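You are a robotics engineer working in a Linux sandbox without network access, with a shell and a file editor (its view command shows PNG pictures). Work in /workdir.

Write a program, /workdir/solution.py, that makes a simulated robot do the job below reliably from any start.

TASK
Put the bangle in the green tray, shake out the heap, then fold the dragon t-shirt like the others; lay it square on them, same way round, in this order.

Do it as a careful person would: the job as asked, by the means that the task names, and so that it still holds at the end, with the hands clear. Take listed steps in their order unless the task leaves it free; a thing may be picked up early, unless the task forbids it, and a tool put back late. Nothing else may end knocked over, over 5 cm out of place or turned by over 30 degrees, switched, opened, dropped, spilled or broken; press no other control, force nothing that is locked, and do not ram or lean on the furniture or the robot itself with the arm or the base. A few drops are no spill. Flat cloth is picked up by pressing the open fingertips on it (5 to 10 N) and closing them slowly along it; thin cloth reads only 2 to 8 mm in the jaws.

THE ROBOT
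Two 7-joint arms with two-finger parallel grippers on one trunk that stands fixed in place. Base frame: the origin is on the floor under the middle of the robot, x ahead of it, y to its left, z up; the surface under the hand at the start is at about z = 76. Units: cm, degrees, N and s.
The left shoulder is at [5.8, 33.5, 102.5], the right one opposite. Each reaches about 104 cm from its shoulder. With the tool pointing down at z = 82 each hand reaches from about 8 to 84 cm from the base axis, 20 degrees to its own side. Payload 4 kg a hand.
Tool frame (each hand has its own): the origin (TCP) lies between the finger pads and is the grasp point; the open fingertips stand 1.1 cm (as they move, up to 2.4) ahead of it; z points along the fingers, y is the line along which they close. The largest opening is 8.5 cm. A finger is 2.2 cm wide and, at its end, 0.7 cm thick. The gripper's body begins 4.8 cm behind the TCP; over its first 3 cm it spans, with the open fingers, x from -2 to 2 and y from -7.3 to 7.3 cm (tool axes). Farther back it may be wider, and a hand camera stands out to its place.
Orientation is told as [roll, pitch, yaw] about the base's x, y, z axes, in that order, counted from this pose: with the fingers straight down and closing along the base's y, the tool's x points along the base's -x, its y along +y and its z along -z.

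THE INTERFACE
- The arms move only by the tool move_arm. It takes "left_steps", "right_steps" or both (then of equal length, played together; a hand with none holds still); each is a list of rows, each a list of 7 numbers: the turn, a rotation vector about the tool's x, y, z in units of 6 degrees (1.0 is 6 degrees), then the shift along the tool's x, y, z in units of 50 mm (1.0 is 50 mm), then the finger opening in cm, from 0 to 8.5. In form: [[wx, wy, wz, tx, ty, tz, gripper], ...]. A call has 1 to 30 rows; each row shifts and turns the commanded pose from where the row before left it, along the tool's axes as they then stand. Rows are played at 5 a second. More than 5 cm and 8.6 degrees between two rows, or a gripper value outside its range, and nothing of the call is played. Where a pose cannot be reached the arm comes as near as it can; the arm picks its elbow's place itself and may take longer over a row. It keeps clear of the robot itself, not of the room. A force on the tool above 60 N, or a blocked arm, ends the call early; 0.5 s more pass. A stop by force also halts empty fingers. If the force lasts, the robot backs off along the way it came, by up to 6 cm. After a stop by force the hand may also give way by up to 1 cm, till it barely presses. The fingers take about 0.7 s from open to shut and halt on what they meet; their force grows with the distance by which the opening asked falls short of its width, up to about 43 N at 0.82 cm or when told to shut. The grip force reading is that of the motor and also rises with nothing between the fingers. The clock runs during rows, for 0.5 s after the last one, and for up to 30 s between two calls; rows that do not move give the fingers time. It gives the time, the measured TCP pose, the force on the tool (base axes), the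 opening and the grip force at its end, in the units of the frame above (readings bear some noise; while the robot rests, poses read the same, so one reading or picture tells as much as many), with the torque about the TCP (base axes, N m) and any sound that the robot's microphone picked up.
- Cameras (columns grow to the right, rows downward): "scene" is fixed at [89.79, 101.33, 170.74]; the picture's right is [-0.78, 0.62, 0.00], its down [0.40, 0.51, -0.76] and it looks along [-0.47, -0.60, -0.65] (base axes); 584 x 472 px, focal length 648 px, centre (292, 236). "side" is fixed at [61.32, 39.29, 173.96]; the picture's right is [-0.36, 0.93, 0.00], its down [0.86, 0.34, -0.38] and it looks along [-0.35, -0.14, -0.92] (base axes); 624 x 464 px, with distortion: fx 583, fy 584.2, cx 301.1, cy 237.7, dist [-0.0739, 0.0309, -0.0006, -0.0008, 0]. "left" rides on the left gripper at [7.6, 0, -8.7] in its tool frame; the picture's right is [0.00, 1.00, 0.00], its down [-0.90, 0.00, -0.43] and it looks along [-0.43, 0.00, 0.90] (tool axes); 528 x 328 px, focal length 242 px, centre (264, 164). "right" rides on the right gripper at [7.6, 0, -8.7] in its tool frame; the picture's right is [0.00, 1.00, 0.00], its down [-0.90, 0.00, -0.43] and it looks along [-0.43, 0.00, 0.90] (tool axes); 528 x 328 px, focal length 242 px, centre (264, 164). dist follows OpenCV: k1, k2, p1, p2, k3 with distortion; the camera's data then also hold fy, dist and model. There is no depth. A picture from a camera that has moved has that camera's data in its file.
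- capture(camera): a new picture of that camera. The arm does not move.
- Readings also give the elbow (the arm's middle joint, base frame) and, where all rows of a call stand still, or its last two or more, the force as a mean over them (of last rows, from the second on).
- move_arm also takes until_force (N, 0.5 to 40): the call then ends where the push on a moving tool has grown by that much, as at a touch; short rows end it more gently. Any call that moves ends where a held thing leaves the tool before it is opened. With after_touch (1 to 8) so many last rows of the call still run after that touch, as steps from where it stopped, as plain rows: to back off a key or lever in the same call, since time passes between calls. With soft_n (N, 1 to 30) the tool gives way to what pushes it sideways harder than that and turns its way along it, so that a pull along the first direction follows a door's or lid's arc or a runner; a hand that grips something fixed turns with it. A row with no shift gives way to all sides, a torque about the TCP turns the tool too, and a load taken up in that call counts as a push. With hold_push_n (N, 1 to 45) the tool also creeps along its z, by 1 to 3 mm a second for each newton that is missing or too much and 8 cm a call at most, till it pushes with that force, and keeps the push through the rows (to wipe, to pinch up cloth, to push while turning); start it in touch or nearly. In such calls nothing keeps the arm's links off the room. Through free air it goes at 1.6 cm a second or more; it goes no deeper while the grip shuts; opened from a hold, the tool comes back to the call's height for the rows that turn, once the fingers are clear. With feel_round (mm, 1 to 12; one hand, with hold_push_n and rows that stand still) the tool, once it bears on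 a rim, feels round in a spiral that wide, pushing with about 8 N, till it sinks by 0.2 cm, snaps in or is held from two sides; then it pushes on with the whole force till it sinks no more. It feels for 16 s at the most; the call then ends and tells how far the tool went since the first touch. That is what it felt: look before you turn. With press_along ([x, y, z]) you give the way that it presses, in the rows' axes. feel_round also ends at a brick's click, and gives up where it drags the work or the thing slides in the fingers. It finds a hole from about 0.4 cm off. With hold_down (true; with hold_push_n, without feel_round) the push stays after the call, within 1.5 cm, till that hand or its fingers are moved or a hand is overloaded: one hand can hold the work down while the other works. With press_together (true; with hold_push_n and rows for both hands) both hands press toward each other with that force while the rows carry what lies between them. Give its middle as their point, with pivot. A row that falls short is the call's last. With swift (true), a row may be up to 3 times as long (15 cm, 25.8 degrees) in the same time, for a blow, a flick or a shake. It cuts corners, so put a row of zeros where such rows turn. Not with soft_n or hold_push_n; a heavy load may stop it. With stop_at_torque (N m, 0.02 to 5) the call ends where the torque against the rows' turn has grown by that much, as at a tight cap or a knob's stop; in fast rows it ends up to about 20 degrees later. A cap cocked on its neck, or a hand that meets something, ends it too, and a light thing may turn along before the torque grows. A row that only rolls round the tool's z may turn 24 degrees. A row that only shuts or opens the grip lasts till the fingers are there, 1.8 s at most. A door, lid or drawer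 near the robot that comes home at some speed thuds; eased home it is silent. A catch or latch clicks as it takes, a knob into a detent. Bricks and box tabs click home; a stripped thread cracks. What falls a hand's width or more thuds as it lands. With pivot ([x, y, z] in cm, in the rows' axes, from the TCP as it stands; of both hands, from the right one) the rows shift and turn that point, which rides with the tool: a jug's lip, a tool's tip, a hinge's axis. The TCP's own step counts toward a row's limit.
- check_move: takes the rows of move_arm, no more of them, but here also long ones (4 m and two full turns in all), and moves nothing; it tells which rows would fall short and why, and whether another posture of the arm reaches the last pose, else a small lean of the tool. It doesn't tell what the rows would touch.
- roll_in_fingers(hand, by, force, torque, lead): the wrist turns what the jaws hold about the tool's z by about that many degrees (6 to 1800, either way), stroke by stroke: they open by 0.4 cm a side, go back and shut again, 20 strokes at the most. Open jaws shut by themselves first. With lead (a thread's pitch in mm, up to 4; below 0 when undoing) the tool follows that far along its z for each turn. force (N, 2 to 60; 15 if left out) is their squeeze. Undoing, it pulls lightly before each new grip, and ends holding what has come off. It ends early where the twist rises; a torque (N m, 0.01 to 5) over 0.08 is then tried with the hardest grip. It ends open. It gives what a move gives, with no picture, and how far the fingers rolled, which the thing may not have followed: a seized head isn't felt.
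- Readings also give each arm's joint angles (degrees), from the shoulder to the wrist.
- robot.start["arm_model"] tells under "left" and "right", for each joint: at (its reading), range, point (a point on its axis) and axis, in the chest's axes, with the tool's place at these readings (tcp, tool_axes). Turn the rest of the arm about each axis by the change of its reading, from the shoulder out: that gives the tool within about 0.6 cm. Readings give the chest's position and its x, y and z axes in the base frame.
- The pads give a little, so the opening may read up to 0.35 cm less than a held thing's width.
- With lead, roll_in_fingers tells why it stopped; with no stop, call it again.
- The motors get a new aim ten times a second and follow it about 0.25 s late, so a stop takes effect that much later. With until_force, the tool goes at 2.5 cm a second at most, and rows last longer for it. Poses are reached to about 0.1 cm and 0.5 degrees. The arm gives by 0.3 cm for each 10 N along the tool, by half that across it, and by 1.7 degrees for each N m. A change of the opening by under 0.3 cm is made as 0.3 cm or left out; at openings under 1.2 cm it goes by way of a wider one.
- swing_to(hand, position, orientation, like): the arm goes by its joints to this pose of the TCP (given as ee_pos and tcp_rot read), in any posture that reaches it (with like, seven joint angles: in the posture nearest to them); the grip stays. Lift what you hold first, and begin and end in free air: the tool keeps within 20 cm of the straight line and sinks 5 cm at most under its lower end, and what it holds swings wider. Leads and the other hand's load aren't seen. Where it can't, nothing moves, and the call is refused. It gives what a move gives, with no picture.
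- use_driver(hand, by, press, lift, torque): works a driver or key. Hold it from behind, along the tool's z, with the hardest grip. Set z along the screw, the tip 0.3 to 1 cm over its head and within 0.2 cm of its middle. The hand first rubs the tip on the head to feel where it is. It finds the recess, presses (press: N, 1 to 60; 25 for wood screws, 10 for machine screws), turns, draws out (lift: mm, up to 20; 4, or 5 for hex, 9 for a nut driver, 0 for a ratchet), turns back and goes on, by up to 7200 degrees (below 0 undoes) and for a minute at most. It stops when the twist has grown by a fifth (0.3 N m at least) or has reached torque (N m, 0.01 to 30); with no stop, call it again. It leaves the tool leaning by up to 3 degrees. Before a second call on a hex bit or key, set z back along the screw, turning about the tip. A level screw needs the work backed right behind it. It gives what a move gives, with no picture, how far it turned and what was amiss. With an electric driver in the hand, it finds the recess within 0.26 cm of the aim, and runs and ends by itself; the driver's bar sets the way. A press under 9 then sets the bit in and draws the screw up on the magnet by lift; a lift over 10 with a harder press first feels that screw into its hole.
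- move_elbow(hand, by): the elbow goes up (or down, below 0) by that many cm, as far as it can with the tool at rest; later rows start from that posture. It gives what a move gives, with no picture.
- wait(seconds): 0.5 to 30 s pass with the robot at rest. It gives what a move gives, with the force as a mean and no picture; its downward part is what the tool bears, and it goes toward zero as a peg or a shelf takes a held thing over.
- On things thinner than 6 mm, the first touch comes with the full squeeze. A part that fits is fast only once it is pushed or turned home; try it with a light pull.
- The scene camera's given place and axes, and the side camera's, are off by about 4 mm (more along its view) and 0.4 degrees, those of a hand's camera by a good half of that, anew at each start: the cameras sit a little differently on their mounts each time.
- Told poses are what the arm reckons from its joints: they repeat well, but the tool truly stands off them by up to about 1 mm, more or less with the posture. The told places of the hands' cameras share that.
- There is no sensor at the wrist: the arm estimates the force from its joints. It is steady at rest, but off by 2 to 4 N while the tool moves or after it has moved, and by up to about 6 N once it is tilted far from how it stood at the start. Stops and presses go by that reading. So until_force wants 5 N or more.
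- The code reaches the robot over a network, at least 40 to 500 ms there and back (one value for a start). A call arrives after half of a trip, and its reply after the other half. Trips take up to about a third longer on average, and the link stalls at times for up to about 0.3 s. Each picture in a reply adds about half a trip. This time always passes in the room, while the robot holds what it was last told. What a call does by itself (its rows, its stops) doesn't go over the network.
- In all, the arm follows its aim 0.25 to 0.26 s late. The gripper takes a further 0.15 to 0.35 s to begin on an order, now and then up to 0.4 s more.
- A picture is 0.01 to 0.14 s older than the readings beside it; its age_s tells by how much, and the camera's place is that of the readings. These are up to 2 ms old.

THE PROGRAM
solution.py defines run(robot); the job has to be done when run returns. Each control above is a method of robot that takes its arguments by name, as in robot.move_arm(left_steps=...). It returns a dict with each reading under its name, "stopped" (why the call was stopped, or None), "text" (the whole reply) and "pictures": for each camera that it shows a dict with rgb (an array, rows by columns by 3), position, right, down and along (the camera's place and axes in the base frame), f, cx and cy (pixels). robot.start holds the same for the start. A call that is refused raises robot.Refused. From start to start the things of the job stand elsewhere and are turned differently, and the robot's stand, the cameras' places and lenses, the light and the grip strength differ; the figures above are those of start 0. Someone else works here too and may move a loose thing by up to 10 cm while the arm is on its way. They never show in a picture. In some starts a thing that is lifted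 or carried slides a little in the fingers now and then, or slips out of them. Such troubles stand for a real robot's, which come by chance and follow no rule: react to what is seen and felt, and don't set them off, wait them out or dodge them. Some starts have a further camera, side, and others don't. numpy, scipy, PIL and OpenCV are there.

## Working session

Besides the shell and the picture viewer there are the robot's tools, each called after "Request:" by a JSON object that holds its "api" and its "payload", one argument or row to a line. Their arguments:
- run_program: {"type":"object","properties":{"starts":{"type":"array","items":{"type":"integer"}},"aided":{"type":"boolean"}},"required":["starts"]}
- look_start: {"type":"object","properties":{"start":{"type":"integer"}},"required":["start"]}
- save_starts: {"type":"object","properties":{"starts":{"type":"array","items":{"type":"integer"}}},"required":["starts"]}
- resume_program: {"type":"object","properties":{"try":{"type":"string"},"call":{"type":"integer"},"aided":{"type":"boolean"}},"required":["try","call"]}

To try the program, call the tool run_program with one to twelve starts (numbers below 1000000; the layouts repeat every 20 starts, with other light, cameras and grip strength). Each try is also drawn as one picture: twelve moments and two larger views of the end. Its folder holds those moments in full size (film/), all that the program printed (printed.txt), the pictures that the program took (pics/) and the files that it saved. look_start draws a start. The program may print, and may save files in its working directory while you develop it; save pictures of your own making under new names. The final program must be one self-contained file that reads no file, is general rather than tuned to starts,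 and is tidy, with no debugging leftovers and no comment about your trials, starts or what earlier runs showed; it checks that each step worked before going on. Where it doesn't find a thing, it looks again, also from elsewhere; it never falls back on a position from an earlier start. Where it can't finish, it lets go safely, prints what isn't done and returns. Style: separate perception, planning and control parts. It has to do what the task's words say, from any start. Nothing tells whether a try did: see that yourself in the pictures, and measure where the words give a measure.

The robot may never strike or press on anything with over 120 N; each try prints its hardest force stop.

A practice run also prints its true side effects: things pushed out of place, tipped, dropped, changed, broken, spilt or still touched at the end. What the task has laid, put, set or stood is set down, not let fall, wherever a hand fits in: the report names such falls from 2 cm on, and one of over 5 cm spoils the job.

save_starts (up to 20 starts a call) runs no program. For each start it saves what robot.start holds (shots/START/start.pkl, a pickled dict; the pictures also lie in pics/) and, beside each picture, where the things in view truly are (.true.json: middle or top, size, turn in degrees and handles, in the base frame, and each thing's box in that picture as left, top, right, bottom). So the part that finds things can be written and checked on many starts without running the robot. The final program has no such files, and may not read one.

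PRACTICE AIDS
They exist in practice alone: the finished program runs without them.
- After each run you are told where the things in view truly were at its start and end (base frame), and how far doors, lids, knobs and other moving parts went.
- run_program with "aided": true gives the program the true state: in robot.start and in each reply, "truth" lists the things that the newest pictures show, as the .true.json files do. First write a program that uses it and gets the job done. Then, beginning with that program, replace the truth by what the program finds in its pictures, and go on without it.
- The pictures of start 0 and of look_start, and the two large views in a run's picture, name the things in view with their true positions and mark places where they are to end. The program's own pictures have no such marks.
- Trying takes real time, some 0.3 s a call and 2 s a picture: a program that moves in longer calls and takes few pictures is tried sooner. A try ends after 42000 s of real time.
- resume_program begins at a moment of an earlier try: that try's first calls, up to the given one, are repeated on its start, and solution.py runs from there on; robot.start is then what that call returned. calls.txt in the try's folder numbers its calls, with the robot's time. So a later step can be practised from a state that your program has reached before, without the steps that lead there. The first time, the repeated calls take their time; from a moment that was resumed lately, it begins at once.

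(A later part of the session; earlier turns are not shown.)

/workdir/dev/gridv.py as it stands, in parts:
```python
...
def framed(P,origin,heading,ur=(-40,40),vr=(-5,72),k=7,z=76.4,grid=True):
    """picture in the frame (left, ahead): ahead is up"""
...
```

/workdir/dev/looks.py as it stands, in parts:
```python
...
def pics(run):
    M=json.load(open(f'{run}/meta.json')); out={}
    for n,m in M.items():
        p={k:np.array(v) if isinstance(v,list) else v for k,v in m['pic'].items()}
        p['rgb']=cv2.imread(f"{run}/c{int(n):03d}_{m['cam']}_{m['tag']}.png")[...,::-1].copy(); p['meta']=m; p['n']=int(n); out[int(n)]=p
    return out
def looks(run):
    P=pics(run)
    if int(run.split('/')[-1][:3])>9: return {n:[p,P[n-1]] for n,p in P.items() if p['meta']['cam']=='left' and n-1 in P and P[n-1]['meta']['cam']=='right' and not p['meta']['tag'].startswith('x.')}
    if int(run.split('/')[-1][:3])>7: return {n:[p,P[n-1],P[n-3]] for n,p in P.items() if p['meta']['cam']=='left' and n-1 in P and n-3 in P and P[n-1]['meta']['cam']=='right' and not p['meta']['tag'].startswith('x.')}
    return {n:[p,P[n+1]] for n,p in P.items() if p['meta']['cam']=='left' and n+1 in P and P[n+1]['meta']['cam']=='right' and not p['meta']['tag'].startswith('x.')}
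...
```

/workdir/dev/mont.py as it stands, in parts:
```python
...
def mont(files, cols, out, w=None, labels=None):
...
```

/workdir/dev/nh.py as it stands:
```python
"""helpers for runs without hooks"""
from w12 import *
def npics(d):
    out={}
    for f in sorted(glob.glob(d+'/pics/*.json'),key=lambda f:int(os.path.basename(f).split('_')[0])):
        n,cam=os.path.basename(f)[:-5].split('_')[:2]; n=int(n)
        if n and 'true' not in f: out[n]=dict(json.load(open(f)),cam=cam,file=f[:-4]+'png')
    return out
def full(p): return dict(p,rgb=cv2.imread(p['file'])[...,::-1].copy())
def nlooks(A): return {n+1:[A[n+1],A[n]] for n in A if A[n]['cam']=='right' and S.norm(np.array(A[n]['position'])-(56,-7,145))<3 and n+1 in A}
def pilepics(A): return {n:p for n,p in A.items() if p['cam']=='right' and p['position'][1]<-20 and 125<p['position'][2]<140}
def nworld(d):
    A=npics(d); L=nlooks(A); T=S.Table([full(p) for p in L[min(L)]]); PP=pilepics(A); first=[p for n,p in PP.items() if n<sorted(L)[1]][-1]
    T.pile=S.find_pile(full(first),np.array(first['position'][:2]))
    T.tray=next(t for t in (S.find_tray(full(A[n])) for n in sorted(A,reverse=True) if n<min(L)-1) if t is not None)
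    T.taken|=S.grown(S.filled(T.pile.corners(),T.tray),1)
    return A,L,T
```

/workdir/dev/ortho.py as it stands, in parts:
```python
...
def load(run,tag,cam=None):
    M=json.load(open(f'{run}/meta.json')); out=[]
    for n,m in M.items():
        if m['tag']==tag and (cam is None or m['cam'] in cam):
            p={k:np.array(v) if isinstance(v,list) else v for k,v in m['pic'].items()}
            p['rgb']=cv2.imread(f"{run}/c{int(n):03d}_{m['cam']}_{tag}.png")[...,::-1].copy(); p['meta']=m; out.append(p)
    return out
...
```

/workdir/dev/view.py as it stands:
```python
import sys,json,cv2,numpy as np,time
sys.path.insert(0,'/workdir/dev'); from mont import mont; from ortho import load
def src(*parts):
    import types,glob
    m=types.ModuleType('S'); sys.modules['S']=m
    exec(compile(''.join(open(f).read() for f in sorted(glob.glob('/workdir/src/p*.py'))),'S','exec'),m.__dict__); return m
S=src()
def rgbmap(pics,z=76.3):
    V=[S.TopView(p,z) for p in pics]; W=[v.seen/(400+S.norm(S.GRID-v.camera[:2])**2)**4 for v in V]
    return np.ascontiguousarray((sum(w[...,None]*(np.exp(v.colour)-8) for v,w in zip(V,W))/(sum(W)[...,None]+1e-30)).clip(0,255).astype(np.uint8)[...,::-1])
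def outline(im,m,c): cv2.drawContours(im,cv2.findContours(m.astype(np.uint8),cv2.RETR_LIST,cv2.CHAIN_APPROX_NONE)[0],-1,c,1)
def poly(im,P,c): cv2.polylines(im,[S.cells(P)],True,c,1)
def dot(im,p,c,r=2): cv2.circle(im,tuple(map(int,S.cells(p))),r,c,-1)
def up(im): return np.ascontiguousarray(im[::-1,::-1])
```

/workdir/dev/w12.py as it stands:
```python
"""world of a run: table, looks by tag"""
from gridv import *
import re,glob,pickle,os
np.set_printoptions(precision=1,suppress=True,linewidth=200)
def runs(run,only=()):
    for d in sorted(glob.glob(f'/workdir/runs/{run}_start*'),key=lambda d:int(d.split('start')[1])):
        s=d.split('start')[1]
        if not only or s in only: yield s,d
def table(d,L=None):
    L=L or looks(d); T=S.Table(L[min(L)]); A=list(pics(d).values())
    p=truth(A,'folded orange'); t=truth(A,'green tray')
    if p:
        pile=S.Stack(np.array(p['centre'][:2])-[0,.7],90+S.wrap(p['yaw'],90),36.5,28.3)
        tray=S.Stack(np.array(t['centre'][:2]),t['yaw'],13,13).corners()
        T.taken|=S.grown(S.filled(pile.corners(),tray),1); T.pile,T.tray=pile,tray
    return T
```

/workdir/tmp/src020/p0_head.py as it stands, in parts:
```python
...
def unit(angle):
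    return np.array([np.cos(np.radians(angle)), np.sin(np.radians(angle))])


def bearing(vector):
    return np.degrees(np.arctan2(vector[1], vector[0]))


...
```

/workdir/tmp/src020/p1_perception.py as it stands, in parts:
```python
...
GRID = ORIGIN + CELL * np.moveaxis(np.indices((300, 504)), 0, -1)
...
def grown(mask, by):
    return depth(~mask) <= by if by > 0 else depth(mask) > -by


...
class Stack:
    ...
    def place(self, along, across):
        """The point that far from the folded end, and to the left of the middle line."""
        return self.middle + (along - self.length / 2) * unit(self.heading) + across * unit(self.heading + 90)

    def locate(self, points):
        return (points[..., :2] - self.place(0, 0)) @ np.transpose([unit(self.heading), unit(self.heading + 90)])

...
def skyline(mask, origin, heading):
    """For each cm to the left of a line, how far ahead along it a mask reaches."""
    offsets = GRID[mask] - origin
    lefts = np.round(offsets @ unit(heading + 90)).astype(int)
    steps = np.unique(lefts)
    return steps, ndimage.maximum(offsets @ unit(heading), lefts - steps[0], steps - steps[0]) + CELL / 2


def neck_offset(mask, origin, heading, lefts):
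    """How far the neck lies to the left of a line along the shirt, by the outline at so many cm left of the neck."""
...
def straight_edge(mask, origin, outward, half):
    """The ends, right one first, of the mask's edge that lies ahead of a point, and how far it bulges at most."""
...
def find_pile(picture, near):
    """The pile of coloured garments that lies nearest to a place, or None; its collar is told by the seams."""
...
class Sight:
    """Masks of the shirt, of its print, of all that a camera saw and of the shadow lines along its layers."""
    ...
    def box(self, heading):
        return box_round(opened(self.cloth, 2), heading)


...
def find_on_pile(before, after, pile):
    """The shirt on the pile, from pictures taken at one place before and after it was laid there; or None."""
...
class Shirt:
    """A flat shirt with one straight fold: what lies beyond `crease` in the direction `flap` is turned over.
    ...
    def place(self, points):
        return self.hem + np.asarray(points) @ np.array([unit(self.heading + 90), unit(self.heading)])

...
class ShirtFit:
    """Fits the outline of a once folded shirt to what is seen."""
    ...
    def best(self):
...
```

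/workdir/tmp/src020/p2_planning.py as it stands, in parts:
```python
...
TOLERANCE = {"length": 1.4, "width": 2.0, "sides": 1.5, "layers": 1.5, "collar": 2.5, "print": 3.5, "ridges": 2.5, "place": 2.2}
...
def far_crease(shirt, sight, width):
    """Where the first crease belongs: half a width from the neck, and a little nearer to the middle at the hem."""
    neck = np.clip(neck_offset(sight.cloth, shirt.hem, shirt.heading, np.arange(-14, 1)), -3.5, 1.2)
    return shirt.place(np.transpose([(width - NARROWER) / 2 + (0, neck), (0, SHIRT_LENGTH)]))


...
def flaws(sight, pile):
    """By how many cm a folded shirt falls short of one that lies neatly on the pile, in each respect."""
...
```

```bash
cd /workdir/dev; cat looks.py | head -40; cat t_onpile.py; grep -v "^[0-9]* \[" ../runs/019_start81/log.txt | cut -c1-170 | tail -50
```

```text
"""looks.py RUN START[:from[-to]] ... : top-view maps of every look"""
from view import *
import re
def pics(run):
    M=json.load(open(f'{run}/meta.json')); out={}
    for n,m in M.items():
        p={k:np.array(v) if isinstance(v,list) else v for k,v in m['pic'].items()}
        p['rgb']=cv2.imread(f"{run}/c{int(n):03d}_{m['cam']}_{m['tag']}.png")[...,::-1].copy(); p['meta']=m; p['n']=int(n); out[int(n)]=p
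    return out
def looks(run):
    P=pics(run)
    if int(run.split('/')[-1][:3])>9: return {n:[p,P[n-1]] for n,p in P.items() if p['meta']['cam']=='left' and n-1 in P and P[n-1]['meta']['cam']=='right' and not p['meta']['tag'].startswith('x.')}
    if int(run.split('/')[-1][:3])>7: return {n:[p,P[n-1],P[n-3]] for n,p in P.items() if p['meta']['cam']=='left' and n-1 in P and n-3 in P and P[n-1]['meta']['cam']=='right' and not p['meta']['tag'].startswith('x.')}
    return {n:[p,P[n+1]] for n,p in P.items() if p['meta']['cam']=='left' and n+1 in P and P[n+1]['meta']['cam']=='right' and not p['meta']['tag'].startswith('x.')}
def truth(P,name='dragon'):
    return next((t for p in P for t in p['meta']['truth'] or [] if name in t['name']),None)
def sel(args):
    for a in args:
        s,_,r=a.partition(':'); lo,_,hi=r.partition('-'); yield s,int(lo or 0),int(hi or 9999)
if __name__=='__main__':
    ims=[];lab=[]
    for s,lo,hi in sel(sys.argv[3:]):
        for n,P in looks(f'/workdir/runs/{sys.argv[1]}_start{s}').items():
            if lo<=n<=hi:
                im=rgbmap(P); t=truth(P)
                for c,col in zip(t['own_corners'] if t else [],((255,0,0),(0,0,255),(0,140,255),(255,200,0))): dot(im,c,col,3)
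                ims.append(up(im)[:,20:400]); lab.append(f'{s}:{n}')
    mont(ims,int(sys.argv[2]),'/workdir/tmp/m.png',min(1750//int(sys.argv[2]),570),lab)
"""t_onpile.py RUN COLS starts: on-pile picture, mask, and the pile's own outline"""
from w12 import *
ims=[];lab=[]; K=int(os.environ.get('K',11))
for s,d in runs(sys.argv[1],sys.argv[3:]):
    for n,p in pics(d).items():
        if p['meta']['cam']=='right' and p['position'][1]<-20 and p['position'][2]>115 and p['meta']['tag'].startswith('stack_up'):
            if 'measure_pile' in p['meta']['tag']: before=p; continue
            pile=S.find_pile(before,np.array(before['position'][:2])); g=S.find_on_pile(before,p,pile)
            im,to=framed([p],pile.middle,pile.heading,(-20,20),(-23,23),K,81.3,False)
            loc=lambda q:to((pile.locate(q)-(pile.length/2,0))[...,::-1])
            cv2.polylines(im,[loc(pile.corners())],True,(255,0,0),1)
            if g:
                if not os.environ.get('CLEAN'):
                    for c in loc(S.GRID[g.cloth&~S.grown(g.cloth,-.34)])[::2]: cv2.circle(im,tuple(map(int,c)),1,(0,130,0),-1)
                print(s,n,'pile %.1f x %.1f'%(pile.length,pile.width),*[f'{k} {v:.1f}' for k,v in S.flaws(g,pile).items()],'->',round(S.untidiness(g,pile),2),'dragged %.1f'%S.norm(S.follow_pile(p,pile).middle-pile.middle),round(S.untidiness(g,S.follow_pile(p,pile)),2))
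            ims.append(im); lab.append(f'{s}:{n}')
mont(ims,int(sys.argv[2]),'/workdir/tmp/m.png',None,lab)
  > best Shirt(hem=array([77.3, 47.9]), heading=253.9641204901484, flap=356.66762489340596, crease=21.66933908739649, misfit=0.02948527724564549, face_up=False)
  > far_crease [[ 88.8 44.6] [ 71.2 -19.8]]
  > far_crease [[ 88.8 44.6] [ 71.2 -19.8]]
158 cap right fold_sides ([[53.4, 53.5, 76.8], [80.6, 46.5, 78.0], [69.6, -9.3, 76.8], [48.7, 3.5, 78.7]], 0.68)
159 cap left fold_sides
  > near_crease [[ 65.8 50.9] [ 46.9 -13.1]]
166 cap right fold_sides ([[74.1, 46.7, 77.5], [79.0, 46.8, 78.0], [68.4, -9.1, 76.7], [53.7, 0.2, 76.5]], 0.49)
167 cap left fold_sides
  > box_round Stack(middle=array([67.5, 15.9]), heading=254.72443008422852, length=67.65791181759367, width=26.693411400395643)
  > best_frame Shirt(hem=array([ 44., -22.]), heading=86, flap=0.0, crease=99.0, misfit=0.0, face_up=False)
172 cap scene x.fold_across.carry
173 cap left x.fold_across.carry
174 cap right x.fold_across.carry ([[50.3, 8.5, 77.3], [52.7, 9.5, 77.7], [43.3, -23.7, 93.7], [37.0, -24.4, 94.3]], 0.27)
176 cap scene x.fold_across.carry
177 cap left x.fold_across.carry
178 cap right x.fold_across.carry ([[50.3, 8.5, 77.3], [52.7, 9.5, 77.7], [43.3, -23.9, 93.5], [36.9, -24.6, 94.1]], 0.28)
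179 cap right fold_across ([[50.3, 8.5, 77.3], [52.7, 9.5, 77.7], [43.3, -23.9, 93.5], [36.9, -24.6, 94.1]], 0.28)
  > find_hem [[39.8 12.6] [62.6 8.2]]
  > over_hem Stack(middle=array([48.3, -3.4]), heading=78.31345712250908, length=34.76052870671958, width=26.693411400395643)
181 cap scene x.fold_across.carry
182 cap left x.fold_across.carry
183 cap right x.fold_across.carry ([[50.3, 9.3, 76.8], [52.6, 10.2, 77.3], [47.2, 0.2, 77.5], [42.5, -1.7, 79.8]], 0.23)
187 cap right stack_up.square_pile.measure_pile ([[50.3, 9.2, 76.9], [52.3, 10.2, 77.2], [47.1, 0.1, 77.6], [42.6, -1.9, 79.7]], 0.24)
  > box_round Stack(middle=array([ 39.4, -47.3]), heading=92.3924503326416, length=34.761487446446985, width=27.685323577243572)
  > find_pile Stack(middle=array([ 39.4, -47.3]), heading=92.3924503326416, length=36.16148744644698, width=28.185323577243572)
189 cap right stack_up ([[50.3, 9.2, 76.9], [52.3, 10.2, 77.2], [47.1, 0.1, 77.6], [42.6, -1.9, 79.7]], 0.24)
190 cap left stack_up
  > box_round Stack(middle=array([47.7, -3. ]), heading=81.27576446533203, length=31.526159368398584, width=27.63991637878839)
  > flaws {'length': -3.3, 'width': -0.5, 'sides': 0.6, 'collar': 1.8, 'print': -1.2, 'ridges': 1.1, 'place': 45.2}
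  > untidiness 0.4414144025013201
  > box_round Stack(middle=array([47.7, -3. ]), heading=81.275764, length=31.526159455925228, width=27.639916556139806)
195 cap scene x.stack_up.lay_on_pile.carry
196 cap left x.stack_up.lay_on_pile.carry
197 cap right x.stack_up.lay_on_pile.carry ([[38.9, -38.3, 80.8], [41.3, -35.9, 80.9], [38.0, -47.1, 81.2], [33.8, -47.5, 83.0]], 0.28)
202 cap right stack_up ([[38.9, -38.2, 80.8], [41.3, -35.8, 80.9], [38.0, -47.0, 81.1], [33.8, -47.4, 83.0]], 0.29)
  > box_round Stack(middle=array([ 39.6, -47.7]), heading=93.80311560630798, length=36.647274140221086, width=29.153278941864883)
  > flaws {'length': 1.4, 'width': 1.0, 'sides': 0.3, 'collar': -0.8, 'print': -1.1, 'ridges': 0.9, 'place': 0.6}
  > untidiness 0.9166088996794931
  > box_round Stack(middle=array([ 39.6, -47.7]), heading=93.80311560630798, length=36.647274140221086, width=29.153278941864883)
  > flaws {'length': 1.4, 'width': 1.0, 'sides': 0.3, 'collar': -0.8, 'print': -1.1, 'ridges': 0.9, 'place': 0.5}
  > untidiness 0.9166088996794931
204 cap left check_tray.search
  > find_bangle [41.6 47.3]
206 cap left check_tray.search
  > tray_return None
208 cap left check_tray.put_bangle_away.search
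210 cap left check_tray.put_bangle_away.search
  > find_bangle [42.1 47.5]
212 cap left check_tray.put_bangle_away.search
  > find_bangle [41.6 47.4]
```

```bash
cd /workdir/dev; cat > h_chain.py <<'E'
"""h_chain.py RUN: as n_chain for runs with hooks"""
from nh import *
out=[]
def slim(p,d): return {k:v for k,v in p.items() if k not in('rgb','meta')}|dict(file=f"{d}/c{p['n']:03d}_{p['meta']['cam']}_{p['meta']['tag']}.png",truth=p['meta']['truth'])
for s,d in runs(sys.argv[1],sys.argv[2:]):
    A=pics(d); L=looks(d); T=table(d,L); keys=sorted(L)
    PP={n:p for n,p in A.items() if p['meta']['cam']=='right' and p['position'][1]<-20 and p['position'][2]>115 and p['meta']['tag'].startswith(('stack_up','survey'))}
    f0=PP[min(PP)]; T.pile=S.find_pile(f0,np.array(f0['position'][:2])) or T.pile
    for h in [n for n,p in A.items() if p['meta']['tag']=='fold_across']:
        pre=[k for k in keys if k<h and L[k][0]['meta']['tag'] in('open_out','fold_sides')][-3:]; post=[k for k in keys if k>h][:1]
        if not post: continue
        sights=[T.shirt(L[k]) for k in pre+post]
        shirt=S.ShirtFit(sights[0]).best()
        nxt=[k for k in keys if k>post[0]][:1] or [1e9]
        on=[n for n in PP if post[0]<n<nxt[0]]; before=[n for n in PP if n<post[0]][-1]
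        fl=None
        if on:
            b=PP[before]; pile=S.find_pile(b,np.array(b['position'][:2])); g=pile and S.find_on_pile(b,PP[on[0]],pile)
            fl=g and S.flaws(g,pile)
        neck=S.neck_offset(sights[0].cloth,shirt.hem,shirt.heading,np.arange(-14,1))
        ft=S.flaws(sights[3],T.pile)
        print(s,pre,post,'hd %.0f misfit %.3f crease %.1f flap %.0f neck %.2f'%(shirt.heading%360,shirt.misfit,shirt.crease,shirt.flap%360,neck),'| table collar %.1f print %.1f'%(ft['collar'],ft['print']),'| pile',fl and 'collar %.1f print %.1f w %.1f'%(fl['collar'],fl['print'],fl['width']),flush=True)
        out.append(dict(s=s,d=d,keys=pre+post,L=[[slim(p,d) for p in L[k]] for k in pre+post],sights=[{k:np.packbits(getattr(g,k)) for k in('cloth','ink','seen')} for g in sights],shirt=shirt.__dict__,pile=T.pile.__dict__,fl=fl,ft=ft,neck=neck))
pickle.dump(out,open(f'/workdir/tmp/chain_{sys.argv[1]}.pkl','wb'))
E
python3 h_chain.py 019; python3 h_chain.py 016
```

```text
81 [146, 159, 167] [190] hd 254 misfit 0.029 crease 21.7 flap 357 neck -0.25 | table collar 1.8 print -1.2 | pile collar -0.8 print -1.1 w 1.0
82 [75, 92, 100] [123] hd 246 misfit 0.052 crease 27.7 flap 2 neck -0.50 | table collar 0.2 print -5.8 | pile None
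82 [205, 218, 226] [249] hd 250 misfit 0.037 crease 25.4 flap 1 neck -0.50 | table collar 1.5 print -3.1 | pile collar 1.5 print -1.7 w -0.7
85 [88, 101, 109] [132] hd 253 misfit 0.030 crease 18.6 flap 353 neck -0.25 | table collar 1.5 print -2.5 | pile collar -1.2 print -1.0 w 1.3
87 [87, 101, 109] [132] hd 255 misfit 0.036 crease 20.7 flap 357 neck -1.25 | table collar -0.2 print -3.4 | pile collar 0.0 print -1.9 w 0.8
88 [122, 131, 139] [164] hd 268 misfit 0.055 crease 29.2 flap 4 neck 1.50 | table collar 0.0 print -2.1 | pile collar 3.5 print -1.0 w 2.1
88 [242, 251, 259] [284] hd 265 misfit 0.068 crease 18.2 flap 354 neck -0.25 | table collar 2.2 print -2.8 | pile collar 2.5 print -1.0 w 1.4
89 [87, 100, 108] [131] hd 251 misfit 0.029 crease 19.9 flap 353 neck -0.25 | table collar -0.8 print -3.2 | pile None
89 [313, 326, 334] [357] hd 258 misfit 0.061 crease 24.2 flap 360 neck 0.50 | table collar -4.8 print -8.9 | pile None
89 [401, 414, 422] [445] hd 249 misfit 0.082 crease 18.0 flap 350 neck -2.25 | table collar 1.8 print -1.5 | pile collar 0.8 print -2.2 w 1.4
92 [98, 111, 119] [144] hd 277 misfit 0.037 crease 24.1 flap 1 neck -0.50 | table collar -1.5 print 0.0 | pile collar -1.0 print 0.9 w 1.0
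96 [166, 179, 187] [210] hd 256 misfit 0.031 crease 22.4 flap 358 neck -0.50 | table collar -0.8 print -2.1 | pile collar -1.5 print -2.8 w 1.1
97 [110, 118, 126] [149] hd 275 misfit 0.035 crease 22.4 flap 358 neck -1.50 | table collar -0.5 print -2.7 | pile collar -1.8 print -2.6 w -0.7
98 [308, 321, 329] [353] hd 277 misfit 0.033 crease 22.5 flap 359 neck -0.50 | table collar -2.5 print -4.1 | pile collar -2.5 print -3.4 w 2.3
60 [101, 114, 122] [145] hd 256 misfit 0.028 crease 20.1 flap 355 neck 0.25 | table collar -2.2 print -1.5 | pile collar 0.0 print -1.6 w -0.4
63 [81, 94, 102] [121] hd 246 misfit 0.032 crease 18.9 flap 352 neck -0.50 | table collar 2.0 print -2.6 | pile collar -1.5 print -1.1 w 0.1
64 [76, 89, 97] [120] hd 248 misfit 0.021 crease 20.4 flap 355 neck -0.25 | table collar 2.2 print -2.3 | pile collar 0.5 print -0.3 w 0.3
68 [124, 138, 146] [170] hd 263 misfit 0.051 crease 19.3 flap 355 neck -0.50 | table collar 2.5 print -2.5 | pile collar 3.2 print -1.0 w 0.7
71 [123, 136, 144] [167] hd 247 misfit 0.028 crease 20.2 flap 356 neck -0.50 | table collar 2.2 print -1.3 | pile collar 0.8 print -1.1 w -0.0
72 [99, 108, 116] [141] hd 272 misfit 0.069 crease 18.9 flap 355 neck -0.50 | table collar 1.5 print -1.6 | pile collar 0.8 print -0.8 w 0.9
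74 [99, 108, 116] [139] hd 274 misfit 0.037 crease 22.7 flap 358 neck -1.50 | table collar -1.8 print -1.3 | pile collar -1.8 print -1.1 w 1.8
```

```bash
cd /workdir/dev; cat > n_reg.py <<'E'
from nh import *
def sight(c,i): return S.Sight(*[np.unpackbits(c['sights'][i][k]).reshape(S.GRID.shape[:2])>0 for k in('cloth','ink','seen')])
C=[dict(c,run=r,i=i) for r in('016','019','020') for i,c in enumerate(pickle.load(open(f'/workdir/tmp/chain_{r}.pkl','rb')))]
rows=[]
for c in C:
    shirt=S.Shirt(**c['shirt']); w=c['pile']['width']; g0,g1,g2=[sight(c,k) for k in range(3)]
    first=S.far_crease(shirt,g0,w); away=S.bearing(first[1]-first[0])+90
    ends,bulge=S.straight_edge(g1.cloth,first.mean(0),away,27); err=(ends[::-1]-first)@S.unit(away)
    l,r=S.skyline(g0.cloth,shirt.hem,shirt.heading)
    model=lambda u:np.interp(abs(u),[8.3,20,36],[66.7,62,52])
    us=np.arange(-28,-9); droop=(model(us)-np.interp(us,l,r)).mean()
    uf=np.arange(10,22); droopf=(model(uf)-np.interp(uf,l,r)).mean()
    full_neck=S.neck_offset(g0.cloth,shirt.hem,shirt.heading,np.arange(-10,11))
    strip=g2.box(shirt.heading); sn=S.neck_offset(g2.cloth,strip.middle,strip.heading,np.arange(-10,11))
    hw=S.skyline(g0.cloth,shirt.place((0,20)),shirt.heading-90); near=np.median(hw[1][abs(hw[0])<15])
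    hw=S.skyline(g0.cloth,shirt.place((0,20)),shirt.heading+90); far=np.median(hw[1][abs(hw[0])<15])
    fl=c['fl'] or {}
    rows.append([np.clip(c['neck'],-3.5,1.2),full_neck,droop,droopf,err[0],err[1],shirt.misfit,near,far,sn,strip.width-w,fl.get('collar',np.nan),fl.get('print',np.nan),fl.get('width',np.nan),max(abs(v)/S.TOLERANCE[k] for k,v in fl.items()) if fl else np.nan])
    print(c['run'],'%2d %3s'%(c['i'],c['s']),*['%6.2f'%v for v in rows[-1]])
R=np.array(rows); names='neck fullneck droop droopf e_hem e_col misfit near far stripneck stripw collar print width untidy'.split(); print(names)
ok=~np.isnan(R[:,-2]); R=R[ok]; print(len(R),'mean',dict(zip(names,R.mean(0).round(2))))
for t in (11,12,13,14):
    print(names[t],'sd %.2f'%R[:,t].std(),*['%s %.2f'%(n,np.corrcoef(R[:,k],R[:,t])[0,1]) for k,n in enumerate(names[:11])])
for t in (11,12):
  for cols in ([0],[0,1],[0,2],[0,5],[0,2,5],[0,1,2,3,4,5]):
    X=np.c_[np.ones(len(R)),R[:,cols]]; b=np.linalg.lstsq(X,R[:,t],rcond=None)[0]; print(names[t],[names[k] for k in cols],b.round(2).tolist(),'sd %.2f'%(R[:,t]-X@b).std())
E
python3 n_reg.py
```

```text
016  0  60   0.25   0.50  -0.07  -0.58   1.34   1.04   0.03  24.43  22.08   0.50  -1.59   0.00  -1.63  -0.40   0.61
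016  1  63  -0.50  -0.50  -0.34   0.36  -0.49   1.56   0.03  24.08  21.39   0.75   0.56  -1.50  -1.15   0.12   0.60
016  2  64  -0.25   0.25  -0.02   0.15   1.54   1.57   0.02  24.21  22.56  -0.50  -1.28   0.50  -0.27   0.31   0.54
016  3  68  -0.50  -0.25   0.44   0.54   1.80  -0.39   0.05  24.83  21.24   0.25  -1.61   3.25  -0.97   0.71   1.80
016  4  71  -0.50  -0.50  -0.18  -0.57   1.01   2.19   0.03  24.43  21.19  -0.50  -0.78   0.75  -1.14  -0.05   1.33
016  5  72  -0.50  -0.50   0.71   0.29   0.06  -0.30   0.07  27.06  20.93  -0.50  -2.17   0.75  -0.84   0.94   1.60
016  6  74  -1.50  -0.25   0.23  -0.07   0.58   0.67   0.04  24.32  23.27   0.00  -1.89  -1.75  -1.12   1.79   0.89
019  0  81  -0.25  -0.25  -0.59  -0.48   0.49   1.30   0.03  24.18  22.61   0.25  -1.50  -0.75  -1.05   0.97   0.62
019  1  82  -0.50   0.25   0.19   0.06  -2.27   2.44   0.05  24.27  23.35  -0.75  -0.66    nan    nan    nan    nan
019  2  82  -0.50   4.25   1.46  -0.47   2.10   1.87   0.04  24.32  23.76   3.50  -1.50   1.50  -1.68  -0.67   0.69
019  3  85  -0.25   0.50  -0.43  -0.32   1.86   1.50   0.03  23.95  20.06   0.50  -1.59  -1.25  -1.02   1.32   0.72
019  4  87  -1.25  -1.75   0.07   0.18   1.43   1.05   0.04  24.56  21.81  -0.50  -1.15   0.00  -1.88   0.83   0.69
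019  5  88   1.20  -1.25   1.03   0.32   0.50   0.22   0.06  23.70  23.47  -2.00  -2.75   3.50  -1.02   2.12   1.40
019  6  88  -0.25  -0.25   0.58   0.19   0.68   1.67   0.07  26.31  21.24  -1.25  -1.62   2.50  -0.98   1.44   1.58
019  7  89  -0.25   0.25   0.37  -0.16   2.00   1.36   0.03  24.06  22.60   0.25  -1.38    nan    nan    nan    nan
019  8  89   0.50   0.00   2.92  -0.21  -0.47   1.41   0.06  24.26  23.69  -0.25  -0.25    nan    nan    nan    nan
019  9  89  -2.25  -1.75  -0.17   0.67   1.00   1.15   0.08  25.63  20.92  -0.50  -0.71   0.75  -2.16   1.36   0.99
019 10  92  -0.50   4.75   0.03   0.17   0.96   0.04   0.04  24.20  23.68   2.25  -1.09  -1.00   0.92   1.01   0.73
019 11  96  -0.50  -0.50   0.77  -0.31   0.23   1.65   0.03  24.62  23.01  -0.25  -0.82  -1.50  -2.81   1.06   0.80
019 12  97  -1.50  -1.25  -0.38   0.32   0.28   0.77   0.04  24.25  23.14  -0.50  -2.24  -1.75  -2.64  -0.65   0.76
019 13  98  -0.50  -0.50   0.62  -1.27   0.45  -1.79   0.03  24.48  23.22   1.25  -2.09  -2.50  -3.43   2.35   1.17
020  0 100   0.50   0.50   0.15  -0.39   0.54   1.63   0.03  24.32  22.68  -0.25  -0.86  -0.50  -0.19   0.92   0.94
020  1 103   0.25   0.25   0.12   0.46   2.14   1.42   0.05  24.54  21.11   0.00  -1.13   0.25   0.00   0.46   0.89
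020  2 104  -0.50   0.25  -0.48   0.06   0.32   1.38   0.03  23.62  23.18  -1.50  -0.98   0.25  -0.67   1.01   0.51
020  3 106  -3.50  -4.75   1.84  -0.13  -0.79   1.54   0.06  24.40  22.19  -0.50   0.35  -4.50  -4.16   2.16   1.80
020  4 106  -0.50  -0.25  -0.27   0.85   1.31   1.11   0.04  24.15  23.26  -0.50  -1.03  -0.75  -0.20   1.15   0.58
020  5 109  -1.50  -0.50  -0.15   0.70   1.74   0.98   0.03  24.30  21.62   2.75  -1.38  -2.50  -0.82   0.88   1.00
020  6 110  -0.25   0.25   0.81  -0.16   0.84   1.94   0.03  24.32  22.93  -1.25  -0.20  -0.25  -0.23   0.67   0.37
020  7 111  -1.25  -0.75  -0.27   1.21   1.46   1.25   0.03  24.33  22.37   0.25  -0.59  -1.50  -0.62   2.16   1.08
020  8 111  -1.50  -0.75   0.41  -0.02   1.48   1.21   0.03  24.13  23.90  -0.50  -1.15  -2.25  -1.30   1.49   0.90
020  9 113  -0.50  -0.50  -0.21   0.33   1.06  -0.05   0.03  24.10  21.91  -0.75  -3.20    nan    nan    nan    nan
020 10 113  -0.75  -0.75  -0.24  -0.40   1.44   1.13   0.03  24.42  24.37  -2.00  -2.02   0.25  -0.06  -0.23   0.81
020 11 114  -0.75  -0.50  -0.31  -0.18  -1.30   0.84   0.02  24.16  23.51  -0.75  -2.50  -3.00  -3.55  -0.36   1.20
020 12 114  -0.50   0.25  -0.53   0.04   1.42   0.35   0.04  23.72  21.98   0.25  -3.39    nan    nan    nan    nan
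020 13 114  -0.50  -0.25   1.35  -0.43   1.60   0.32   0.04  24.44  23.31  -0.50  -2.80  -4.50  -0.91   2.55   2.49
020 14 114  -2.25  -1.50   0.49  -0.36   1.13   0.44   0.05  24.10  23.53   0.50  -2.42  -3.25  -2.56   0.47   1.30
020 15 114  -1.50  -0.50   0.45  -0.09   2.10  -0.74   0.09  26.10  20.20   0.50  -2.60  -2.75  -0.67   1.35   1.26
020 16 115   0.50   0.75   0.13   0.50   2.08   1.51   0.04  24.38  22.01  -1.25  -0.54  -0.75  -0.32   1.91   0.96
020 17 118  -0.50  -0.50  -0.47   1.55   1.67  -2.09   0.04  24.02  22.37   0.75  -2.45    nan    nan    nan    nan
020 18 118  -1.75  -1.50   0.40   0.18   0.25  -1.34   0.05  24.80  22.78   1.25  -1.81  -2.75  -4.88   2.08   1.39
020 19 118  -0.50   0.25  -0.03  -0.24   0.11   0.85   0.02  24.21  23.75  -0.50  -2.20  -0.75  -1.83   1.28   0.94
020 20 119  -1.50  -0.50   0.88   0.31   0.35   0.89   0.06  24.53  23.49   0.75  -0.31  -4.25  -3.05   3.68   1.84
020 21 119  -0.25  -0.50   0.34   0.63   1.80   1.55   0.06  24.73  21.04  -0.75  -1.13  -0.75  -2.77   0.64   0.79
['neck', 'fullneck', 'droop', 'droopf', 'e_hem', 'e_col', 'misfit', 'near', 'far', 'stripneck', 'stripw', 'collar', 'print', 'width', 'untidy']
37 mean {'neck': np.float64(-0.74), 'fullneck': np.float64(-0.27), 'droop': np.float64(0.25), 'droopf': np.float64(0.04), 'e_hem': np.float64(0.93), 'e_col': np.float64(0.91), 'misfit': np.float64(0.04), 'near': np.float64(24.53), 'far': np.float64(22.45), 'stripneck': np.float64(-0.04), 'stripw': np.float64(-1.38), 'collar': np.float64(-0.89), 'print': np.float64(-1.45), 'width': np.float64(1.05), 'untidy': np.float64(1.04)}
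collar sd 1.90 neck 0.57 fullneck 0.29 droop -0.14 droopf 0.17 e_hem 0.25 e_col 0.19 misfit 0.06 near 0.17 far -0.21 stripneck -0.25 stripw -0.05
print sd 1.26 neck 0.52 fullneck 0.52 droop -0.30 droopf 0.20 e_hem 0.50 e_col 0.28 misfit -0.15 near -0.02 far -0.10 stripneck -0.11 stripw 0.05
width sd 0.94 neck -0.18 fullneck -0.27 droop 0.38 droopf 0.14 e_hem -0.07 e_col -0.34 misfit 0.32 near 0.09 far 0.05 stripneck -0.05 stripw 0.09
untidy sd 0.45 neck -0.25 fullneck -0.35 droop 0.57 droopf -0.02 e_hem -0.13 e_col -0.40 misfit 0.48 near 0.37 far -0.07 stripneck -0.04 stripw -0.28
collar ['neck'] [0.05, 1.25] sd 1.56
collar ['neck', 'fullneck'] [0.06, 1.27, -0.02] sd 1.56
collar ['neck', 'droop'] [0.07, 1.24, -0.13] sd 1.55
collar ['neck', 'e_col'] [-0.2, 1.22, 0.24] sd 1.54
collar ['neck', 'droop', 'e_col'] [-0.17, 1.21, -0.08, 0.23] sd 1.54
collar ['neck', 'fullneck', 'droop', 'droopf', 'e_hem', 'e_col'] [-0.36, 1.27, -0.04, 0.06, 0.79, 0.21, 0.17] sd 1.48
print ['neck'] [-0.89, 0.75] sd 1.07
print ['neck', 'fullneck'] [-1.01, 0.49, 0.29] sd 1.01
print ['neck', 'droop'] [-0.81, 0.7, -0.48] sd 1.04
print ['neck', 'e_col'] [-1.19, 0.7, 0.3] sd 1.04
print ['neck', 'droop', 'e_col'] [-1.08, 0.66, -0.43, 0.26] sd 1.02
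print ['neck', 'fullneck', 'droop', 'droopf', 'e_hem', 'e_col'] [-1.64, 0.41, 0.22, -0.35, 0.4, 0.46, 0.21] sd 0.84
```

```bash
cd /workdir/dev; python3 n_stage.py 020 9 12 13 14 15 17
```

```text
(no output)
```

View /workdir/tmp/m.png

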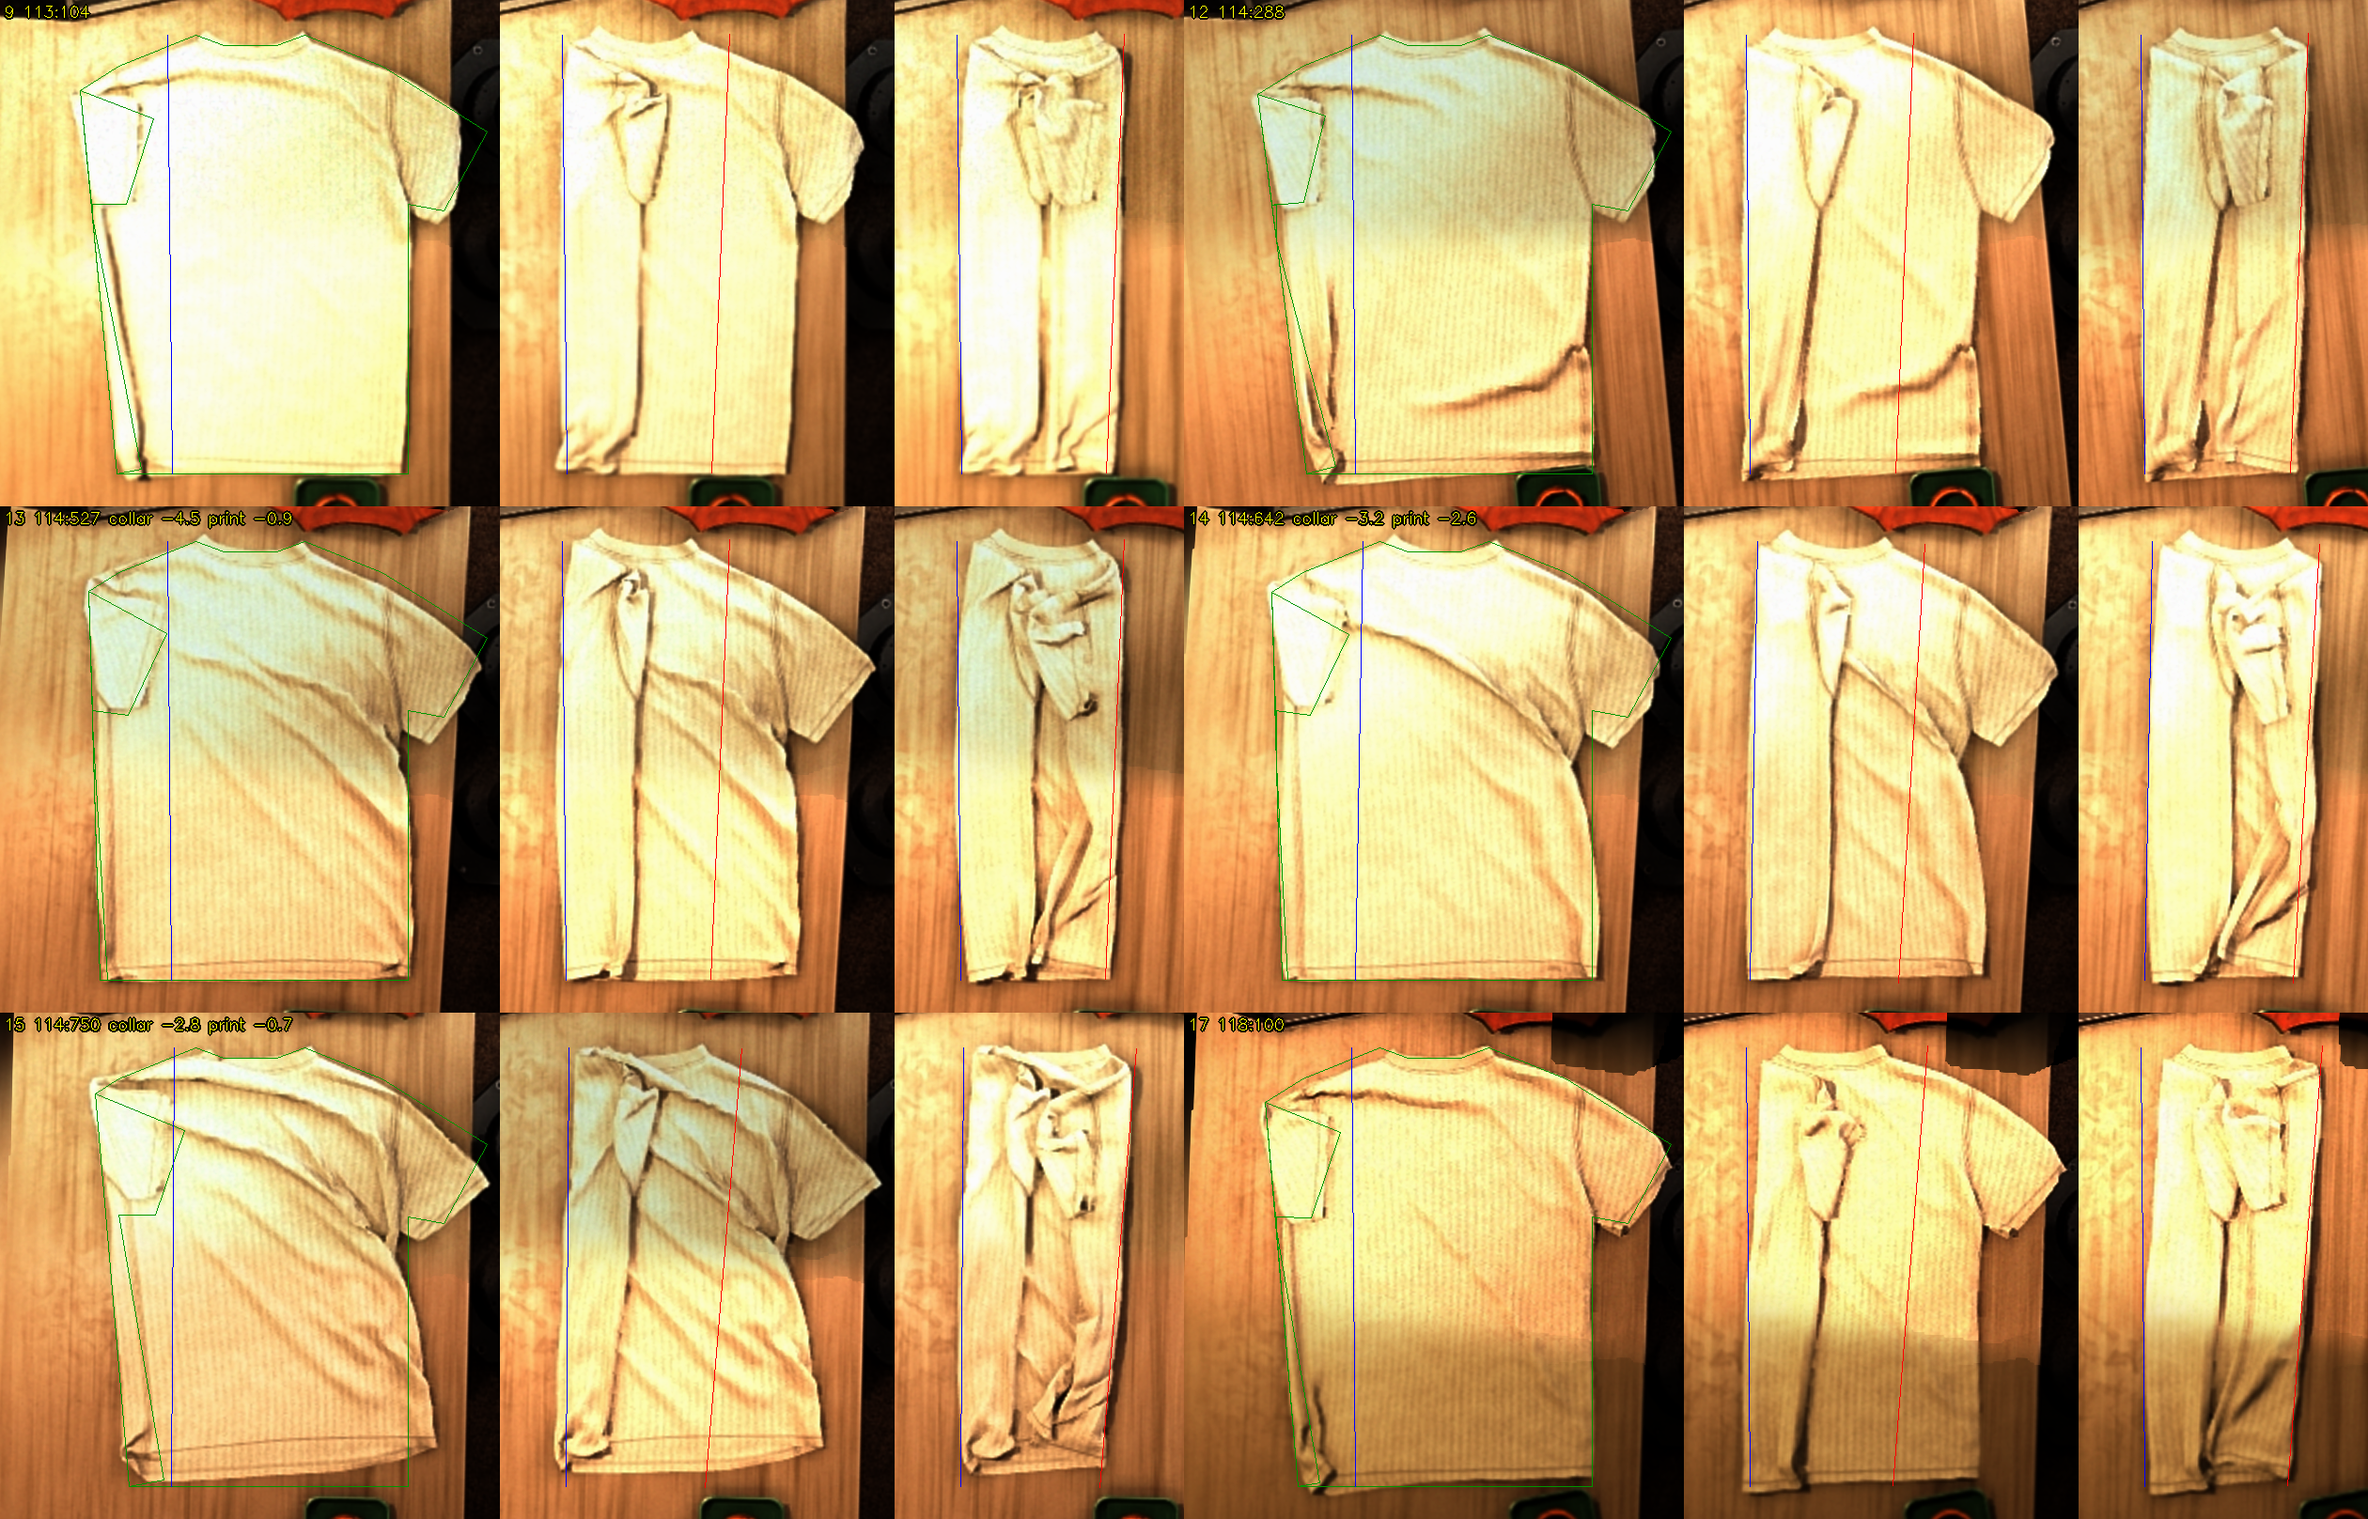

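```bash
cd /workdir/dev; cat > n_pack.py <<'E'
from nh import *
def sight(c,i): return S.Sight(*[np.unpackbits(c['sights'][i][k]).reshape(S.GRID.shape[:2])>0 for k in('cloth','ink','seen')])
ims=[];lab=[]
for a in sys.argv[2:]:
    r,i=a.split(':'); c=pickle.load(open(f'/workdir/tmp/chain_{r}.pkl','rb'))[int(i)]; g=sight(c,3); b=g.box(90)
    im,to=framed([full(p) for p in c['L'][3]],b.middle,b.heading,(-24,24),(-25,25),9,78,False); im=(255*(im/255.)**2).astype(np.uint8)
    loc=lambda q:to((b.locate(q)-(b.length/2,0))[...,::-1])
    for p in loc(S.GRID[g.cloth&~S.grown(g.cloth,-.34)])[::2]: cv2.circle(im,tuple(map(int,p)),1,(0,130,0),-1)
    print(a,c['s'],b.middle,'%.0f'%b.heading,*[f'{k} {v:.1f}' for k,v in c['ft'].items()]); ims.append(im); lab.append(f"{a} {c['s']}")
mont(ims,int(sys.argv[1]),'/workdir/tmp/m.png',None,lab)
E
python3 n_pack.py 4 020:9 020:12 020:17 019:1 019:7 019:8 020:0 020:19
```

```text
020:9 113 [61.2  6.9] 83 length -4.4 width -3.4 sides 1.5 layers 0.0 collar -1.8 print 0.6 ridges -2.7 place 44.4
020:12 114 [61.7  7.2] 84 length -0.7 width -1.6 sides 1.7 layers 0.0 collar -1.5 print -0.1 ridges -6.1 place 48.2
020:17 118 [58.6 -2.1] 83 length -5.1 width -1.9 sides 0.8 layers 0.0 collar -0.2 print -0.1 ridges -5.9 place 49.5
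019:1 82 [54.9  2.3] 88 length -2.1 width 8.7 sides 1.7 layers 0.0 collar 0.2 print -5.8 ridges -2.1 place 46.2
019:7 89 [52.   2.7] 80 length -3.2 width 1.2 sides 1.8 layers 0.0 collar -0.8 print -3.2 ridges -2.4 place 43.6
019:8 89 [50.6  4.5] 76 length -1.9 width 9.3 sides 2.9 layers 0.0 collar -4.8 print -8.9 ridges 1.9 place 46.0
020:0 100 [49.3  6.7] 78 length -4.8 width -1.1 sides 0.9 layers 0.0 collar -0.2 print 1.6 ridges -3.1 place 46.1
020:19 118 [58.3 -1.6] 82 length -2.5 width -0.5 sides 1.0 layers 0.0 collar -1.5 print -2.0 ridges 0.6 place 49.7
```

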